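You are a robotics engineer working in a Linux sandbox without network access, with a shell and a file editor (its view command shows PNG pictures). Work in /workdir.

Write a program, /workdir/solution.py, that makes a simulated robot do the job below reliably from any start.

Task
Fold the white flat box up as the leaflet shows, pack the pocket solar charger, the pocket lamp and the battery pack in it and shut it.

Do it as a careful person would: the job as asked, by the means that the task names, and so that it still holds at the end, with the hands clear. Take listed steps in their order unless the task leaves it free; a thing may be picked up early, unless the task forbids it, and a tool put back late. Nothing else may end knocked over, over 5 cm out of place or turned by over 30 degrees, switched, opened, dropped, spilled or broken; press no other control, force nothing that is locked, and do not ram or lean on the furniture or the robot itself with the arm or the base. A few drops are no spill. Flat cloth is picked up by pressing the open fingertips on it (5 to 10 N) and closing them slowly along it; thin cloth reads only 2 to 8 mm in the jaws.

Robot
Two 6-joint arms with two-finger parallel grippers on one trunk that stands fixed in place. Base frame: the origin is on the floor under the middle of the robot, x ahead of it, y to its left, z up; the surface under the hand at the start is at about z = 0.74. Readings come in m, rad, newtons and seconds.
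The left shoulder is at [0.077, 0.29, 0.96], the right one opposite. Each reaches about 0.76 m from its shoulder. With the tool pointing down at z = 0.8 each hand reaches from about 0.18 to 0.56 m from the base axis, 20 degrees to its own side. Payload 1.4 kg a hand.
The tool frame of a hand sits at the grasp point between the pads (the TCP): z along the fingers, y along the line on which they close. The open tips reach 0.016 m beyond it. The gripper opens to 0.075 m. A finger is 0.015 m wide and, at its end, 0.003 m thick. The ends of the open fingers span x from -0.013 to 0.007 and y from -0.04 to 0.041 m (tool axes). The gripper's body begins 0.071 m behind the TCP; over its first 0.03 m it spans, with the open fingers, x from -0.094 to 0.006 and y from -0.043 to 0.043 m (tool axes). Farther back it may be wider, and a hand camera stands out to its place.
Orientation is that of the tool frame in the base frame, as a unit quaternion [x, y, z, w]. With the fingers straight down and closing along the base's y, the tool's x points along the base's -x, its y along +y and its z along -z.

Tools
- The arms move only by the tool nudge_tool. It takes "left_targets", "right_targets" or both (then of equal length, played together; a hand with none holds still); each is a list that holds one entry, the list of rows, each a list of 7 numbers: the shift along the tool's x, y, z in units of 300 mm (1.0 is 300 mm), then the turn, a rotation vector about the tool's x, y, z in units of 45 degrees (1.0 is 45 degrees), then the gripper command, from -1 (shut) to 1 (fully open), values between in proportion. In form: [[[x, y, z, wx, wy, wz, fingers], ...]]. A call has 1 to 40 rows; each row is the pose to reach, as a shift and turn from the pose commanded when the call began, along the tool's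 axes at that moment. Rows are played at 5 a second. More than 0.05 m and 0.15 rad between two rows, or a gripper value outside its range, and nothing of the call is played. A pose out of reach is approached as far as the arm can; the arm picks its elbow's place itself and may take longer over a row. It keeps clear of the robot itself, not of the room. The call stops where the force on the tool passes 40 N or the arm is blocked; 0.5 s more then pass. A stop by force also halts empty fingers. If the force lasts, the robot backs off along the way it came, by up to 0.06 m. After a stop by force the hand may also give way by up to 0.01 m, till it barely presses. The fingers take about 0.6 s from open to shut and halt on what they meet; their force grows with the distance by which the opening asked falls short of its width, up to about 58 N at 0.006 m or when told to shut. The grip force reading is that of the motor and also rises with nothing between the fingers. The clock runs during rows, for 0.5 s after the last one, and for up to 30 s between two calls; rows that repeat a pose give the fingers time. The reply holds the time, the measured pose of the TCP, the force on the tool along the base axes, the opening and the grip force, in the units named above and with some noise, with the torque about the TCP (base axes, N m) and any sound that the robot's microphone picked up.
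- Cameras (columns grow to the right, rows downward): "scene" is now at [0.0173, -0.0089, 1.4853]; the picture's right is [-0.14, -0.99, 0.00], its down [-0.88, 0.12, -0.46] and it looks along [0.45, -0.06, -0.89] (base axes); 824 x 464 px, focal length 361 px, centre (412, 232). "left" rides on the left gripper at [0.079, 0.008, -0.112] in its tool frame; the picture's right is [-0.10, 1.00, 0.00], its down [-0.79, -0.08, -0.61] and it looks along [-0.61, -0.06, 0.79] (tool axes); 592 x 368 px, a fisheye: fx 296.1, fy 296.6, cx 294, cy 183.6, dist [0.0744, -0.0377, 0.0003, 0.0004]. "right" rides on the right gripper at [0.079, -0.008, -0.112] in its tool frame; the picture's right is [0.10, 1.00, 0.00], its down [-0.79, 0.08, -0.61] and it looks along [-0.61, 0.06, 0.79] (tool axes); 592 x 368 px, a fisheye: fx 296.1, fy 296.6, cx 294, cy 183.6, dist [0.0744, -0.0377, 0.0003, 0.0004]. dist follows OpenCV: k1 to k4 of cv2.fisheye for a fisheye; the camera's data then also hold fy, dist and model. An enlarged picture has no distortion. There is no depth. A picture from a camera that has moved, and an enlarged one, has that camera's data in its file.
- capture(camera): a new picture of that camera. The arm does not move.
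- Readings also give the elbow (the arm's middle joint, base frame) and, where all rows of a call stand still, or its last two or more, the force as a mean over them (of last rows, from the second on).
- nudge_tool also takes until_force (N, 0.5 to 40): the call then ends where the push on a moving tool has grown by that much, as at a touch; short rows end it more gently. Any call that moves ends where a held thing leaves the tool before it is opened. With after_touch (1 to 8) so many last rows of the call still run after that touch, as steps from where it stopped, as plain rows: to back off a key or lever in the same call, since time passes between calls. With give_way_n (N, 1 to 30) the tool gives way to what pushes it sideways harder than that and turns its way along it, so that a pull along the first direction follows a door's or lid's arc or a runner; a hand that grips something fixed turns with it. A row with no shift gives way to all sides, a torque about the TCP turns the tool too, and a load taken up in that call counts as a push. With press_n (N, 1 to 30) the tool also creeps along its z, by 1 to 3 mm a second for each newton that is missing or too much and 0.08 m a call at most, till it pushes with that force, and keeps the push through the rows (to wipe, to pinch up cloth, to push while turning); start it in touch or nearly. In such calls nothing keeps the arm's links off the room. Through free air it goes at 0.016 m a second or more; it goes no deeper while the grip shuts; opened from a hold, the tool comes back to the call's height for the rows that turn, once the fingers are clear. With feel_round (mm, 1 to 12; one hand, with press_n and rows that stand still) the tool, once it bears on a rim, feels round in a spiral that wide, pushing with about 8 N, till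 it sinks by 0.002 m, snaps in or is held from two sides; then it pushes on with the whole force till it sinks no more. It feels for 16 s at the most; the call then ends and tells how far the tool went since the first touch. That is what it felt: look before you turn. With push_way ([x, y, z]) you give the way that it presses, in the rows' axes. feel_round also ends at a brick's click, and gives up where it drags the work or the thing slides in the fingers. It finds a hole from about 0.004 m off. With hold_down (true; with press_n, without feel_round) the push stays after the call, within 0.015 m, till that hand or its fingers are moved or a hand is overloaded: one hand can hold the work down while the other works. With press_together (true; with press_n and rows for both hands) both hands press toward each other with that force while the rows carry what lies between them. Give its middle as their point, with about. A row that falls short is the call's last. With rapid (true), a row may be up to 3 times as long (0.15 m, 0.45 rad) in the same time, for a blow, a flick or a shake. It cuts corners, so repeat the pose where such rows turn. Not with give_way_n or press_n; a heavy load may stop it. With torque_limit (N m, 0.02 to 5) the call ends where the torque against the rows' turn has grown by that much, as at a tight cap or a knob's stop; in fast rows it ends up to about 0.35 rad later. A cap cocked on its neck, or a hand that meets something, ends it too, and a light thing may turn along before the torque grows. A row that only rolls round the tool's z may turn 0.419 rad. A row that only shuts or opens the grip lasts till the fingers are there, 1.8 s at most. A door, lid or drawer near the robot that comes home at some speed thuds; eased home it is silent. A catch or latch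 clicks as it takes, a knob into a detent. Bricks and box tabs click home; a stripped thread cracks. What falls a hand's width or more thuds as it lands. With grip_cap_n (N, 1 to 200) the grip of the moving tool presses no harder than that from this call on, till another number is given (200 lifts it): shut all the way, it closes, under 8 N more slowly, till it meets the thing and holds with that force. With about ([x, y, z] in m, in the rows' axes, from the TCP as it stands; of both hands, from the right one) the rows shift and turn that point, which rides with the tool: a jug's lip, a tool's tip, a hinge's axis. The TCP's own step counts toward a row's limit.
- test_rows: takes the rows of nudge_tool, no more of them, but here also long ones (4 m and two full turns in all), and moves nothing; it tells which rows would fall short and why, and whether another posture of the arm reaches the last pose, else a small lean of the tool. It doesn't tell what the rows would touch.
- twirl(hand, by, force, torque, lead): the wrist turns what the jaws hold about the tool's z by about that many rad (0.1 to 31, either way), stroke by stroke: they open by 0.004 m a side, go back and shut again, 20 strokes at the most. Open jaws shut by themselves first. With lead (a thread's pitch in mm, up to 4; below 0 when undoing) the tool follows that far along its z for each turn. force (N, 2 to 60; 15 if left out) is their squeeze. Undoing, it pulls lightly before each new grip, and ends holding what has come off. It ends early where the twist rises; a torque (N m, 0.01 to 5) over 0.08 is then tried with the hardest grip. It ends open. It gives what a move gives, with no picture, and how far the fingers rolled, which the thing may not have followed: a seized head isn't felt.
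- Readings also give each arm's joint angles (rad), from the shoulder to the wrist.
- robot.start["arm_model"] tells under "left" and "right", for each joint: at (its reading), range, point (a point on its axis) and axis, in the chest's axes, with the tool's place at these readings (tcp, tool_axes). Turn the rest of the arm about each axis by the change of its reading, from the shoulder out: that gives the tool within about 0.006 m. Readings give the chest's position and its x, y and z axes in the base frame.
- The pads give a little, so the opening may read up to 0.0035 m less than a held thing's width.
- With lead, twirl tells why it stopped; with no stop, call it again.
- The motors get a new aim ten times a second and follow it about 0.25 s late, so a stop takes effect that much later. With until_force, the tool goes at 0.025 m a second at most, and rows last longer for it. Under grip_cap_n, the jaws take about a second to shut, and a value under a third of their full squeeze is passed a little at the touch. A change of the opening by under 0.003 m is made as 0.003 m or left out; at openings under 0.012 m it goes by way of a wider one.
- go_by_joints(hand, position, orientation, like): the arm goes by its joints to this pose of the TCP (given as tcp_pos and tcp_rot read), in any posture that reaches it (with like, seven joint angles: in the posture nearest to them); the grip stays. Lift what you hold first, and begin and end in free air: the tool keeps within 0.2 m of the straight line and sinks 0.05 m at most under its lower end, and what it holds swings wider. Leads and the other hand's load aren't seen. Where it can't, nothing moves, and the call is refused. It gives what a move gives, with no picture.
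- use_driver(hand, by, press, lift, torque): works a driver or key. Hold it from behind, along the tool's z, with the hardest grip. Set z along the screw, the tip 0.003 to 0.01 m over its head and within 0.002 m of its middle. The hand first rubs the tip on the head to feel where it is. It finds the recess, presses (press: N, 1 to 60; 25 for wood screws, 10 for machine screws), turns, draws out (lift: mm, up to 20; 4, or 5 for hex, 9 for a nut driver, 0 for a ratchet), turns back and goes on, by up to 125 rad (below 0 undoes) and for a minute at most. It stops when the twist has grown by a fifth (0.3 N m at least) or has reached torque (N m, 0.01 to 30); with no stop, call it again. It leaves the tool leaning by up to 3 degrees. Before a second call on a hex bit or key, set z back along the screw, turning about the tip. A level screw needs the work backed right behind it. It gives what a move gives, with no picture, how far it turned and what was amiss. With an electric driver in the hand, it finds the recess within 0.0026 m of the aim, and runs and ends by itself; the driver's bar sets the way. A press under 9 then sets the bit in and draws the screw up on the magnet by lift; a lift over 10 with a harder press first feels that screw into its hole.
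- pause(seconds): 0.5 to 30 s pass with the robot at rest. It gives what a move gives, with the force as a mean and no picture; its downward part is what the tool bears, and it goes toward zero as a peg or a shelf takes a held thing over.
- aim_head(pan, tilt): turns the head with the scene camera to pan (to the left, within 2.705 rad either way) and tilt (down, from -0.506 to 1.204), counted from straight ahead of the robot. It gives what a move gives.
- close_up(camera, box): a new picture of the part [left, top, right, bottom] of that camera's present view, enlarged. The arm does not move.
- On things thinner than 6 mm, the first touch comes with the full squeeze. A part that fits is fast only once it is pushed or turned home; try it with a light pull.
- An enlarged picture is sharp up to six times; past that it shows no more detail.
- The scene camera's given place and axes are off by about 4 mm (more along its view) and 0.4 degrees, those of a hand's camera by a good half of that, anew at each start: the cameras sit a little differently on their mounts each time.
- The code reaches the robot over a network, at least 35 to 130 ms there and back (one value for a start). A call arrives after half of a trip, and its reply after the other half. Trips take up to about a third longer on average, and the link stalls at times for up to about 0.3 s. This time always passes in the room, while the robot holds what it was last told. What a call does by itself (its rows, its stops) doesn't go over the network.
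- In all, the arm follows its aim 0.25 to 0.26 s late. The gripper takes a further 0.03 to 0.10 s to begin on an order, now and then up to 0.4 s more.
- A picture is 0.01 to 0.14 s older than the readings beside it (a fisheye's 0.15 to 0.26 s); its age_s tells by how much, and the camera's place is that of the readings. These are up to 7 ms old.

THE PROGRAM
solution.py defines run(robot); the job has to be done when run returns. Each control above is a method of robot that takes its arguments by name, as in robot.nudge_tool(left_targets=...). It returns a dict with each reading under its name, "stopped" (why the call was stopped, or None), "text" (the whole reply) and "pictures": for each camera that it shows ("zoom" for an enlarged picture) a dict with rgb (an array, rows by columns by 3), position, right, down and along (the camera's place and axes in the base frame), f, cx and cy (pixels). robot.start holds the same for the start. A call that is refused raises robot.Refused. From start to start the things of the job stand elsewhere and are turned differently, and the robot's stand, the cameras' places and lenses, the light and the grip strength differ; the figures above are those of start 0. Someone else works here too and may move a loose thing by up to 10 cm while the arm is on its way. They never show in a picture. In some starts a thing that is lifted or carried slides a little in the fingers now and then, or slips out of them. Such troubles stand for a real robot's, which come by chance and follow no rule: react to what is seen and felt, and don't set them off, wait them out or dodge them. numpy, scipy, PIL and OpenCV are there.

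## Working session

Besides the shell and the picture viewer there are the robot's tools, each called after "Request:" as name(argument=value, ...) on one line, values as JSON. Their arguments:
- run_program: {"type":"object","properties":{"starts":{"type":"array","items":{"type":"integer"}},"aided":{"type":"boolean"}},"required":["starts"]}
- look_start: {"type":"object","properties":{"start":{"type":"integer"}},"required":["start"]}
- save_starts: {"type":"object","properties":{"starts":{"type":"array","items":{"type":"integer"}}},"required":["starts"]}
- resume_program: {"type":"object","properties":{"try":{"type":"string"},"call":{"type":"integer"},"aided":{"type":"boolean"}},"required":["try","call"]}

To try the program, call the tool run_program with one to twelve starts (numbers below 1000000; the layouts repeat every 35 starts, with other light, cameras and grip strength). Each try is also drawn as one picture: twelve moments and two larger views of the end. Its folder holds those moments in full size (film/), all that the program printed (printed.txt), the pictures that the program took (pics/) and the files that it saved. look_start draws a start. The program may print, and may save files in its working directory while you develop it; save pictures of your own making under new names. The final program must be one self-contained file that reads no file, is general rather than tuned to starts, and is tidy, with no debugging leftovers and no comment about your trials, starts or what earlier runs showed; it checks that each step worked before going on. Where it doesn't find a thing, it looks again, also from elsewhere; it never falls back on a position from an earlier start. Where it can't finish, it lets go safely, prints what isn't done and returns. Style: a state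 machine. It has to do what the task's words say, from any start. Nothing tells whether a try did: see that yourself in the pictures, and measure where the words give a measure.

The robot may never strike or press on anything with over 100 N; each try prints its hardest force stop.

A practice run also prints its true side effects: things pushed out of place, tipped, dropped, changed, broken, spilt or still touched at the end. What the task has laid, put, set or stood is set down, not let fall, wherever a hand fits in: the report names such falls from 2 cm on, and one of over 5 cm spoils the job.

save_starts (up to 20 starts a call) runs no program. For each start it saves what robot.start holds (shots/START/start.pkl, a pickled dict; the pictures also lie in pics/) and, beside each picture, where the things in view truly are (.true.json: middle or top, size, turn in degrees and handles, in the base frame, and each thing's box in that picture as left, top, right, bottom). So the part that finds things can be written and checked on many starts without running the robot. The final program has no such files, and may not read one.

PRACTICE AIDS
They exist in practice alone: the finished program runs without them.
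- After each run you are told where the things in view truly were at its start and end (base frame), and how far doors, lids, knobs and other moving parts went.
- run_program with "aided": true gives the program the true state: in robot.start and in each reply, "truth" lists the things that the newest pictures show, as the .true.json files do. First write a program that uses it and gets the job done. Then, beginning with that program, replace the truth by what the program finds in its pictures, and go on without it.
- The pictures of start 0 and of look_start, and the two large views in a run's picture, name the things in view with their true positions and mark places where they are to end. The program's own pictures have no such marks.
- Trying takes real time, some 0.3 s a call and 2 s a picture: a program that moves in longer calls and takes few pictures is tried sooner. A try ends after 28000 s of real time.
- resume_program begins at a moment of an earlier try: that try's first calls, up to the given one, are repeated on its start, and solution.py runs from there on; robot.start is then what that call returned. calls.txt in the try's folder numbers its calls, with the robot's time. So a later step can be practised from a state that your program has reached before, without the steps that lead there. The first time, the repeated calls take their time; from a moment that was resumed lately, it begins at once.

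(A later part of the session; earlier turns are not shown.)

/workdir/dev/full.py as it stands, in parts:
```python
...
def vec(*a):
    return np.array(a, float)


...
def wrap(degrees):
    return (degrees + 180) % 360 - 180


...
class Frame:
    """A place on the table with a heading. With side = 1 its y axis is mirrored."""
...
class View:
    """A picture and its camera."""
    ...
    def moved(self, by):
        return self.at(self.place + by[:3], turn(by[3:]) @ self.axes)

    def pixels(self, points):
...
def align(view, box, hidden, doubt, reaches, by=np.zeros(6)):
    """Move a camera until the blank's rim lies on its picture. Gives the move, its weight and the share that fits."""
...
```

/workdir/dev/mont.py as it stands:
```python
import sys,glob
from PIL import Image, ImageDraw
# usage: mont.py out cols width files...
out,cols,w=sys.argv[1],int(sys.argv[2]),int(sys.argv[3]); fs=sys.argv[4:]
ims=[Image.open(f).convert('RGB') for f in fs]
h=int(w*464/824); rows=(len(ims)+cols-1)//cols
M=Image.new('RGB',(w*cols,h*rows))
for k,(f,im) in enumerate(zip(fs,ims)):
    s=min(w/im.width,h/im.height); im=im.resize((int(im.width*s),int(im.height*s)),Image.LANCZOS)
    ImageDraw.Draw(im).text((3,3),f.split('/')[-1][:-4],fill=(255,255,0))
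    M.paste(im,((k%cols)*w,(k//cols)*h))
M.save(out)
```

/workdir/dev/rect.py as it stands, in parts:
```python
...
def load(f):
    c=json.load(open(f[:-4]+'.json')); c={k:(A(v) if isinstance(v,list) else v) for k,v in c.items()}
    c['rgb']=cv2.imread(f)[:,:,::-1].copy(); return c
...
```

Request:
run_program(starts=[74,92,83], aided=true)

```text
start 74: the program ran to its end; ended at 153 s after 94 calls; force stops 0; side effects: none; picture: runs/111_start74/film.png
truly, at the start (base frame, m): white flat box middle [0.452, -0.299, 0.741], turned 149.0 degrees; pocket solar charger middle [0.345, 0.033, 0.748], turned -172.0 degrees; white flat box inside top [0.451, -0.301, 0.743], turned 149.0 degrees; pocket lamp middle [0.5, -0.009, 0.749], turned -72.0 degrees; battery pack middle [0.69, -0.032, 0.749], turned 150.0 degrees; white flat box right back ear middle [0.31, -0.306, 0.741], turned to 0.0 degrees (shut 90.0, open 0.0); white flat box right lid wing middle [0.28, -0.378, 0.741], turned to 0.0 degrees (shut 90.0, open 0.0); white flat box right side middle [0.35, -0.239, 0.741], turned to 0.0 degrees (shut 90.0, open 0.0); white flat box back wall middle [0.412, -0.368, 0.741], turned to -0.0 degrees (shut 90.0, open 0.0); white flat box lid middle [0.374, -0.431, 0.741], turned to -0.0 degrees (shut 90.0, open 0.0); white flat box right front ear middle [0.391, -0.168, 0.741], turned to -0.0 degrees (shut 90.0, open 0.0); white flat box lid flap middle [0.338, -0.491, 0.741], turned to 0.0 degrees (shut 90.0, open 0.0); white flat box front wall middle [0.493, -0.231, 0.741], turned to -0.0 degrees (shut 90.0, open 0.0); white flat box wall top middle [0.506, -0.209, 0.741], turned to -0.0 degrees (shut 90.0, open 0.0); white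 flat box left back ear middle [0.514, -0.428, 0.741], turned to 0.0 degrees (shut 90.0, open 0.0); white flat box left lid wing middle [0.466, -0.489, 0.741], turned to 0.0 degrees (shut 90.0, open 0.0)
truly, at the end (base frame, m): white flat box middle [0.452, -0.299, 0.741], turned 149.0 degrees; pocket solar charger middle [0.345, 0.033, 0.748], turned -172.0 degrees; white flat box inside top [0.451, -0.3, 0.743], turned 149.0 degrees; pocket lamp middle [0.5, -0.009, 0.749], turned -72.0 degrees; battery pack middle [0.69, -0.032, 0.749], turned 150.0 degrees; white flat box lid flap middle [0.338, -0.491, 0.742], turned to 0.0 degrees (shut 90.0, open 0.0); white flat box right lid wing middle [0.279, -0.378, 0.742], turned to -0.0 degrees (shut 90.0, open 0.0); white flat box lid middle [0.374, -0.431, 0.742], turned to 0.1 degrees (shut 90.0, open 0.0); white flat box right back ear middle [0.309, -0.306, 0.742], turned to 0.1 degrees (shut 90.0, open 0.0); white flat box back wall middle [0.411, -0.367, 0.742], turned to 0.1 degrees (shut 90.0, open 0.0); white flat box left lid wing middle [0.465, -0.488, 0.742], turned to 0.2 degrees (shut 90.0, open 0.0); white flat box right side middle [0.349, -0.238, 0.742], turned to 0.1 degrees (shut 90.0, open 0.0); white flat box left back ear middle [0.514, -0.427, 0.742], turned to 0.3 degrees (shut 90.0, open 0.0); white flat box left side middle [0.554, -0.36, 0.742], turned to 0.0 degrees (shut 90.0, open 0.0); white flat box right front ear middle [0.391, -0.168, 0.742], turned to 0.0 degrees (shut 90.0, open 0.0); white flat box front wall middle [0.492, -0.231, 0.742], turned to 0.2 degrees (shut 90.0, open 0.0)
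truly, parts that move: white flat box right back ear turns from 90 (shut) to 0 (open) degrees: 0 at the start, 0 to 0.1 on the way, 0.1 at the end; white flat box right lid wing turns from 90 (shut) to 0 (open) degrees: 0 at the start, 0 to 0 on the way, -0 at the end; white flat box right side turns from 90 (shut) to 0 (open) degrees: 0 at the start, 0 to 0.1 on the way, 0.1 at the end; white flat box back wall turns from 90 (shut) to 0 (open) degrees: -0 at the start, -0 to 0.1 on the way, 0.1 at the end; white flat box lid turns from 90 (shut) to 0 (open) degrees: -0 at the start, -0 to 0.1 on the way, 0.1 at the end; white flat box right front ear turns from 90 (shut) to 0 (open) degrees: -0 at the start, -0 to -0 on the way, 0 at the end; white flat box lid flap turns from 90 (shut) to 0 (open) degrees: 0 at the start, 0 to 0 on the way, 0 at the end; white flat box front wall turns from 90 (shut) to 0 (open) degrees: -0 at the start, -0.1 to 0.2 on the way, 0.2 at the end
left 9 0.7s 0.80 0.90 0.94 0.82 0.98 0.97 0.91 0.96 0.84 
   [ 0.2  0.7  0.3 -2.4 -0.2 -0.5] [-4.9  2.8 -3.1] [ 0.4 -1.1 -0.2] [-0.5 -1.8 -0.6] [-0.1 -0.2  0.1] rms 0.82
   z -6.3 F -7
right 9 1.4s 0.90 0.92 1.00 1.00 1.00 0.96 0.92 0.96 0.91 
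   [-0.3  0.7  0.2  1.7 -0.3 -0.7] [ 8.1  4.5 -4.9] [-0.1 -1.  -0.3] [ 0.8 -1.8 -2.4] [-0.2 -0.2  0.1] rms 0.82
   z -3.6 F -3   z -3.1 F -7   z -4.3 F -6
t 152.7

start 92: the program ran to its end; ended at 145 s after 87 calls; force stops 0; side effects: none; picture: runs/111_start92/film.png
truly, at the start (base frame, m): white flat box middle [0.235, -0.312, 0.741], turned -135.0 degrees; pocket solar charger middle [0.291, -0.014, 0.748], turned -126.0 degrees; white flat box inside top [0.236, -0.313, 0.743], turned -135.0 degrees; pocket lamp middle [0.368, -0.118, 0.749], turned 148.0 degrees; battery pack middle [0.444, -0.228, 0.749], turned 156.0 degrees; white flat box back wall middle [0.291, -0.368, 0.741], turned to -0.0 degrees (shut 90.0, open 0.0); white flat box right back ear middle [0.206, -0.452, 0.741], turned to 0.0 degrees (shut 90.0, open 0.0); white flat box lid middle [0.343, -0.421, 0.741], turned to -0.0 degrees (shut 90.0, open 0.0); white flat box right side middle [0.15, -0.396, 0.741], turned to 0.0 degrees (shut 90.0, open 0.0); white flat box right lid wing middle [0.268, -0.499, 0.741], turned to 0.0 degrees (shut 90.0, open 0.0); white flat box front wall middle [0.179, -0.256, 0.741], turned to -0.0 degrees (shut 90.0, open 0.0); white flat box lid flap middle [0.392, -0.47, 0.741], turned to 0.0 degrees (shut 90.0, open 0.0); white flat box left back ear middle [0.375, -0.284, 0.741], turned to 0.0 degrees (shut 90.0, open 0.0); white flat box left lid wing middle [0.421, -0.346, 0.741], turned to 0.0 degrees (shut 90.0, open 0.0); white flat box left side middle [0.32, -0.228, 0.741], turned to 0.0 degrees (shut 90.0, open 0.0); white flat box wall top middle [0.161, -0.237, 0.741], turned to -0.0 degrees (shut 90.0,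 open 0.0)
truly, at the end (base frame, m): white flat box middle [0.235, -0.312, 0.742], turned -135.0 degrees; pocket solar charger middle [0.291, -0.014, 0.748], turned -126.0 degrees; white flat box inside top [0.236, -0.313, 0.743], turned -135.0 degrees; pocket lamp middle [0.368, -0.118, 0.749], turned 148.0 degrees; battery pack middle [0.444, -0.228, 0.749], turned 156.0 degrees; white flat box right lid wing middle [0.268, -0.499, 0.742], turned to 0.1 degrees (shut 90.0, open 0.0); white flat box right back ear middle [0.206, -0.452, 0.742], turned to -0.0 degrees (shut 90.0, open 0.0); white flat box lid middle [0.343, -0.421, 0.742], turned to 0.0 degrees (shut 90.0, open 0.0); white flat box back wall middle [0.291, -0.368, 0.742], turned to -0.1 degrees (shut 90.0, open 0.0); white flat box right side middle [0.15, -0.396, 0.742], turned to -0.0 degrees (shut 90.0, open 0.0); white flat box lid flap middle [0.392, -0.47, 0.742], turned to 0.0 degrees (shut 90.0, open 0.0); white flat box right front ear middle [0.093, -0.338, 0.742], turned to -0.0 degrees (shut 90.0, open 0.0); white flat box left lid wing middle [0.421, -0.346, 0.742], turned to 0.2 degrees (shut 90.0, open 0.0); white flat box front wall middle [0.179, -0.256, 0.742], turned to 0.0 degrees (shut 90.0, open 0.0); white flat box left back ear middle [0.375, -0.284, 0.742], turned to 0.0 degrees (shut 90.0, open 0.0); box leaflet middle [0.062, -0.683, 0.873], turned -126.0 degrees
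truly, parts that move: white flat box back wall turns from 90 (shut) to 0 (open) degrees: -0 at the start, -0.1 to -0 on the way, -0.1 at the end; white flat box right back ear turns from 90 (shut) to 0 (open) degrees: 0 at the start, 0 to 0 on the way, -0 at the end; white flat box lid turns from 90 (shut) to 0 (open) degrees: -0 at the start, -0 to 0.1 on the way, 0 at the end; white flat box right side turns from 90 (shut) to 0 (open) degrees: 0 at the start, 0 to 0 on the way, -0 at the end; white flat box right lid wing turns from 90 (shut) to 0 (open) degrees: 0 at the start, 0 to 0.1 on the way, 0.1 at the end; white flat box front wall turns from 90 (shut) to 0 (open) degrees: -0 at the start, -0 to -0 on the way, 0 at the end; white flat box lid flap turns from 90 (shut) to 0 (open) degrees: 0 at the start, 0 to 0 on the way, 0 at the end; white flat box left back ear turns from 90 (shut) to 0 (open) degrees: 0 at the start, 0 to 0 on the way, 0 at the end
left 9 0.6s 0.71 0.77 0.63 0.58 0.60 0.60 0.73 0.59 0.51 
   [-0.3  0.8  0.  -4.9 -0.1 -1.5] [-21.5  -0.4   0.9] [ 0.  -0.9  0.3] [-0.3 -0.5 -0.1] [ 0.1 -0.1  0. ] rms 0.40

right 9 1.3s 0.91 0.49 0.71 0.73 0.59 0.87 0.72 0.72 0.70 
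   [ 0.1  0.3  0.6  1.3  1.  -0.9] [ 9.4  2.1 -2.5] [-0.  -0.6  0.1] [-1.  -0.8 -0.1] [-0.1 -0.4  0. ] rms 0.78
   z -2.2 F -4   z -2.2 F -5   z -2.5 F -2
t 144.8

start 83: the program ran to its end; ended at 159 s after 107 calls; force stops 0; side effects: none; picture: runs/111_start83/film.png
truly, at the start (base frame, m): white flat box middle [0.486, -0.004, 0.741], turned 99.0 degrees; pocket solar charger middle [0.274, 0.141, 0.748], turned -154.0 degrees; white flat box inside top [0.484, -0.004, 0.743], turned 99.0 degrees; pocket lamp middle [0.38, 0.198, 0.749], turned 78.0 degrees; battery pack middle [0.519, 0.233, 0.749], turned -55.0 degrees; white flat box lid flap middle [0.266, -0.04, 0.741], turned to 0.0 degrees (shut 90.0, open 0.0); white flat box lid middle [0.335, -0.028, 0.741], turned to -0.0 degrees (shut 90.0, open 0.0); white flat box right back ear middle [0.389, 0.101, 0.741], turned to 0.0 degrees (shut 90.0, open 0.0); white flat box left lid wing middle [0.349, -0.136, 0.741], turned to 0.0 degrees (shut 90.0, open 0.0); white flat box right lid wing middle [0.315, 0.078, 0.741], turned to 0.0 degrees (shut 90.0, open 0.0); white flat box right side middle [0.467, 0.114, 0.741], turned to 0.0 degrees (shut 90.0, open 0.0); white flat box back wall middle [0.408, -0.016, 0.741], turned to -0.0 degrees (shut 90.0, open 0.0); white flat box left back ear middle [0.427, -0.134, 0.741], turned to 0.0 degrees (shut 90.0, open 0.0); white flat box right front ear middle [0.547, 0.127, 0.741], turned to -0.0 degrees (shut 90.0, open 0.0); white flat box left side middle [0.505, -0.121, 0.741], turned to 0.0 degrees (shut 90.0, open 0.0); white flat box front wall middle [0.564, 0.009, 0.741], turned to -0.0 degrees (shut 90.0, open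 0.0)
truly, at the end (base frame, m): white flat box middle [0.485, -0.004, 0.742], turned 99.0 degrees; pocket solar charger middle [0.274, 0.141, 0.748], turned -154.0 degrees; white flat box inside top [0.484, -0.004, 0.743], turned 99.0 degrees; pocket lamp middle [0.38, 0.198, 0.749], turned 78.0 degrees; battery pack middle [0.519, 0.233, 0.749], turned -55.0 degrees; red plug middle [0.277, -0.682, 0.746], turned 0.0 degrees; box leaflet middle [0.583, -0.397, 0.873], turned -86.0 degrees; green plug middle [0.307, -0.747, 0.746], turned 0.0 degrees; white flat box left lid wing middle [0.349, -0.136, 0.742], turned to 0.6 degrees (shut 90.0, open 0.0); white flat box left back ear middle [0.427, -0.134, 0.742], turned to 0.1 degrees (shut 90.0, open 0.0); white flat box right back ear middle [0.389, 0.101, 0.742], turned to 0.1 degrees (shut 90.0, open 0.0); white flat box right lid wing middle [0.314, 0.078, 0.742], turned to 0.2 degrees (shut 90.0, open 0.0)
truly, parts that move: white flat box lid flap turns from 90 (shut) to 0 (open) degrees: 0 at the start, 0 to 0.1 on the way, 0.1 at the end; white flat box lid turns from 90 (shut) to 0 (open) degrees: -0 at the start, -0 to 0.1 on the way, 0 at the end; white flat box right back ear turns from 90 (shut) to 0 (open) degrees: 0 at the start, 0 to 0.1 on the way, 0.1 at the end; white flat box left lid wing turns from 90 (shut) to 0 (open) degrees: 0 at the start, 0 to 0.6 on the way, 0.6 at the end; white flat box right lid wing turns from 90 (shut) to 0 (open) degrees: 0 at the start, 0 to 0.2 on the way, 0.2 at the end; white flat box right side turns from 90 (shut) to 0 (open) degrees: 0 at the start, 0 to 0.1 on the way, 0.1 at the end; white flat box back wall turns from 90 (shut) to 0 (open) degrees: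 -0 at the start, -0.1 to 0.2 on the way, -0.1 at the end; white flat box left back ear turns from 90 (shut) to 0 (open) degrees: 0 at the start, 0 to 0.1 on the way, 0.1 at the end
left 9 0.9s 0.94 0.97 1.00 0.83 0.86 0.84 0.93 0.99 0.92 
   [ 0.   0.9  0.2 -2.  -0.9 -1.4] [-3.5  3.6  0.9] [ 0.1 -0.7 -0. ] [0.4 1.  1.3] [-0.1 -0.  -0. ] rms 0.73
   z -2.5 F -4   z -3.2 F -6   z -3.5 F -5
right 9 1.0s 0.87 0.79 0.62 0.98 0.92 0.91 0.83 0.99 0.96 
   [ 0.   0.7  0.9  0.4  1.2 -3.3] [ 7.2  4.2 -0.8] [-0.3 -0.9  0. ] [ 0.1  0.4 -2.5] [-0.1 -0.1 -0. ] rms 0.68
   z -2.8 F -2   z -4.0 F -4   z -3.8 F -3
t 158.9
```

```bash
cd /workdir; ls -la --time-style=full-iso runs/111_start*/printed.txt runs/111_start*/pics/001* runs/111_start*/coll.pkl| cut -c30-; grep -n "F(" runs/102_start63/printed.txt | sed -n 3,8p | cut -c1-120; cd dev; python3 - <<'E'
from hz import *
ims=[]
for s in (74,92,83):
    D=pickle.load(open('/workdir/runs/111_start%d/coll.pkl'%s,'rb'))
    t=D['truth']['white flat box']; box=Frame(t['centre'][0]*1000,t['centre'][1]*1000,wrap(t['yaw']+90))
    v=View(D['blank']['pictures']['zoom']); by,w,sh=align(v,box,np.zeros(v.rgb.shape[:2],np.uint8),(6,0.01),(25,15,8,4,2.5,2)); print(s,by[:3],np.degrees(by[3:]).round(2),sh)
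    for h,tip,S,r,e in D['touch']:
        v=View(r['pictures']['zoom']).moved(by); im=v.rgb.copy()
        c=v.pixels(tip); 
        for x in (-13,7):
            for y in (-3,3):
                u=v.pixels(tip+S@vec(x,y,0)); cv2.circle(im,tuple(np.int32(u*8)),10,(255,0,0),-1,shift=3)
        x0,y0=np.int32(np.clip(c-80,0,v.size-160)); ims.append(cv2.resize(im[y0:y0+160,x0:x0+160],(256,256)))
ims+= [ims[0]*0]*(15-len(ims))
cv2.imwrite('/workdir/pics/a.png',np.vstack([np.hstack(ims[i:i+5]) for i in (0,5,10)])[:,:,::-1])
E
```

```text
6842 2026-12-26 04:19:10.566567910 +0000 runs/111_start74/coll.pkl
 407 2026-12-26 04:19:12.310567974 +0000 runs/111_start74/printed.txt
9208 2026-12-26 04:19:45.282569179 +0000 runs/111_start83/coll.pkl
 432 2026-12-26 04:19:46.743199583 +0000 runs/111_start83/printed.txt
8178 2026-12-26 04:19:40.798569015 +0000 runs/111_start92/coll.pkl
 396 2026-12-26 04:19:42.310569070 +0000 runs/111_start92/printed.txt
4: 2 t408 l(20 97 67) F(0 1 1) w2.0 r(-178 14 20) F(0 1 0) w0.0 fw 0 wt -0 iw -0 rfe 87 lfe 88 box (3 4 24) 0 10
5: 3 t410 l(20 97 67) F(-0 0 0) w2.0 r(-141 11 4) F(2 2 0) w0.0 fw 0 wt -0 iw -0 rfe 87 lfe 88 box (4 4 24) 0 10
6: 4 t412 l(21 99 33) F(-1 -1 -1) w2.0 r(-142 9 3) F(1 -0 0) w0.0 fw 5 wt 2 iw 2 rfe 87 lfe 88 box (4 3 6) 0 1
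7: 5 t414 l(19 96 102) F(-1 -1 1) w36.0 r(-142 9 3) F(1 0 2) w0.0 fw 2 wt 2 iw 2 rfe 87 lfe 88 box (5 3 4) 0 2
8: 6 t417 l(12 10 17) F(-0 1 -0) w0.0 r(-142 10 3) F(1 1 1) w0.0 fw 2 wt 2 iw 2 rfe 87 lfe 88 box (6 4 4) 0 2
9: 7 t419 l(12 19 -2) F(-3 1 -17) w0.0 r(-142 10 3) F(2 0 1) w0.0 fw 5 wt 2 iw 2 rfe 87 lfe 88 box (7 4 1) 0 0
74 [-2.6  5.5 -3.8] [-0.6 -0.4 -0.2] 0.9193548387096774
92 [ 2.7 -5.2 -6.9] [0.2 0.1 0.3] 0.6559139784946236
83 [ 5.  -0.2 -3.2] [-0.2 -0.2 -0.4] 0.956989247311828ls: cannot access 'runs/111_start*/pics/001*': No such file or directory
```

View /workdir/pics/a.png

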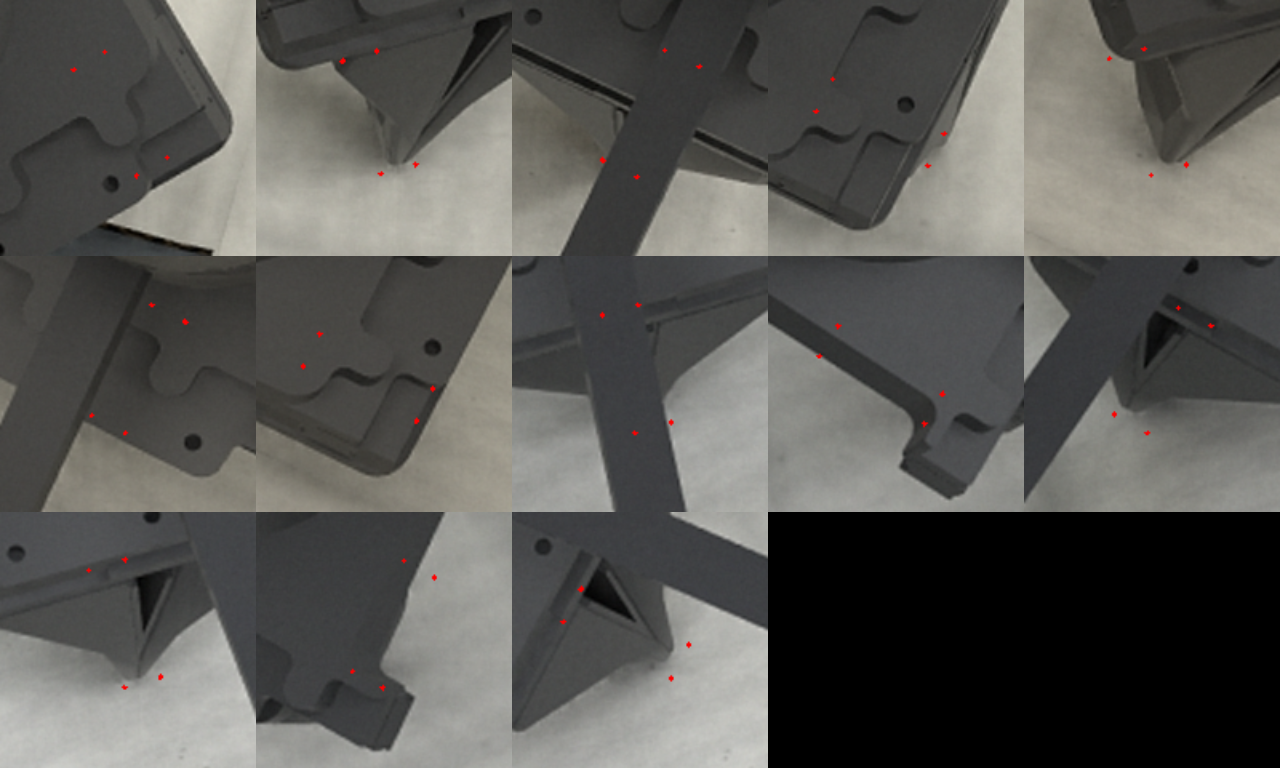

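```bash
cd /workdir/dev; python3 - <<'E'
from hz import *
ims=[]
for s in (74,92,83):
    D=pickle.load(open('/workdir/runs/111_start%d/coll.pkl'%s,'rb'))
    ims.append(np.hstack([D['survey']['pictures']['scene']['rgb'],D['items']['pictures']['zoom']['rgb']]))
cv2.imwrite('/workdir/pics/a.png',np.vstack(ims)[:,:,::-1])
E
```

```text
(no output)
```

View /workdir/pics/a.png

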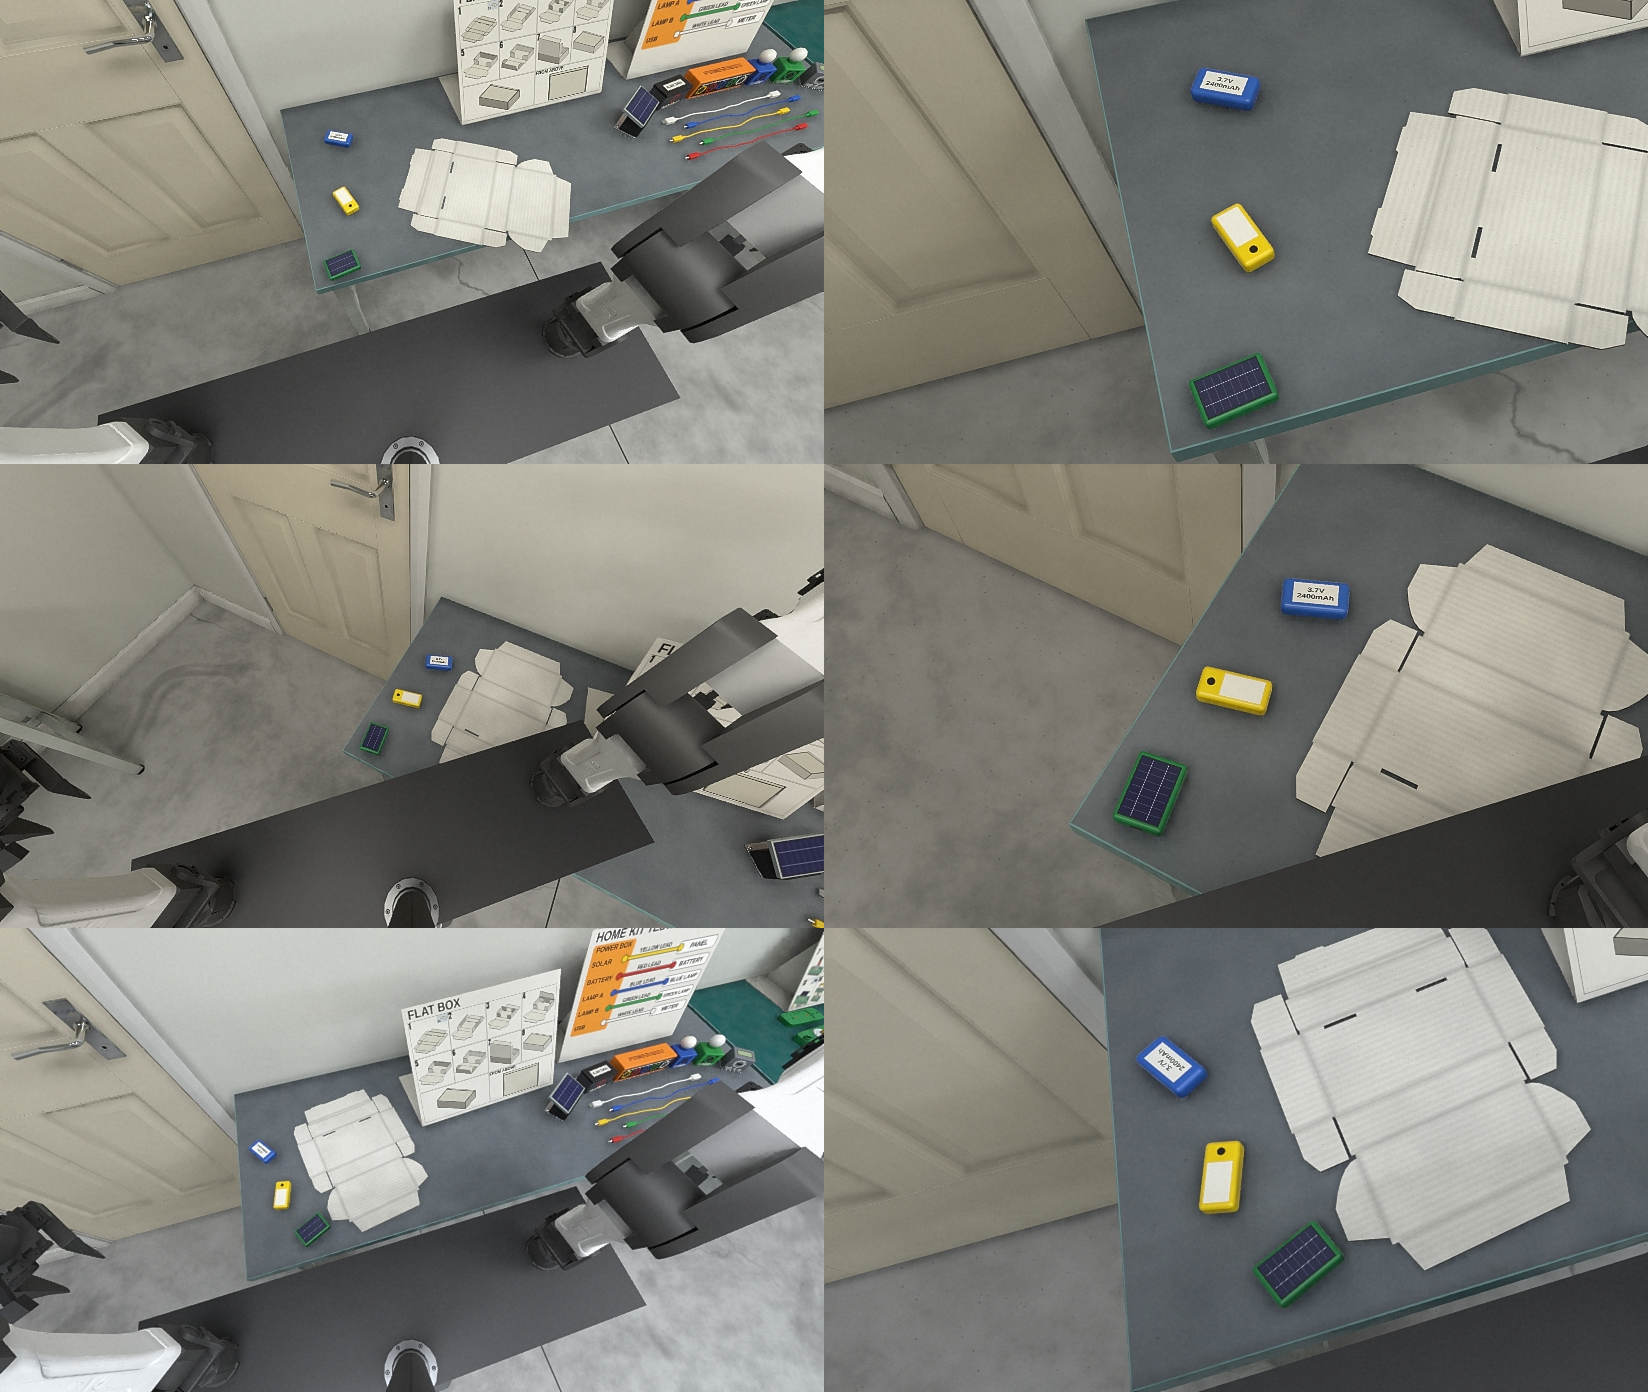

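```bash
cd /workdir; ls runs/{092,095,100,101,102,103,104,105,107,108,109,110}_start63/pics/*.png | tr '\n' ' '; python3 dev/mont.py pics/a.png 3 560 $(for r in 092 095 100 101 104 105 108 109 110; do ls runs/${r}_start63/pics/*zoom.png | tail -1; done)
```

```text
runs/092_start63/pics/042_zoom.png runs/092_start63/pics/076_zoom.png runs/092_start63/pics/117_zoom.png runs/095_start63/pics/119_zoom.png runs/095_start63/pics/129_zoom.png runs/095_start63/pics/160_zoom.png runs/095_start63/pics/170_zoom.png runs/095_start63/pics/199_zoom.png runs/100_start63/pics/201_zoom.png runs/100_start63/pics/210_zoom.png runs/100_start63/pics/234_zoom.png runs/101_start63/pics/211_zoom.png runs/101_start63/pics/239_zoom.png runs/101_start63/pics/248_zoom.png runs/102_start63/pics/212_zoom.png runs/102_start63/pics/243_zoom.png runs/102_start63/pics/253_zoom.png runs/103_start63/pics/254_zoom.png runs/103_start63/pics/264_zoom.png runs/103_start63/pics/277_zoom.png runs/104_start63/pics/255_zoom.png runs/104_start63/pics/264_zoom.png runs/104_start63/pics/285_zoom.png runs/104_start63/pics/295_zoom.png runs/104_start63/pics/315_zoom.png runs/104_start63/pics/325_zoom.png runs/104_start63/pics/345_zoom.png runs/105_start63/pics/346_zoom.png runs/105_start63/pics/383_zoom.png runs/105_start63/pics/413_zoom.png runs/107_start63/pics/386_zoom.png runs/107_start63/pics/418_zoom.png runs/108_start63/pics/386_zoom.png runs/108_start63/pics/421_zoom.png runs/109_start63/pics/386_zoom.png runs/109_start63/pics/421_zoom.png runs/110_start63/pics/386_zoom.png runs/110_start63/pics/424_zoom.png 
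```

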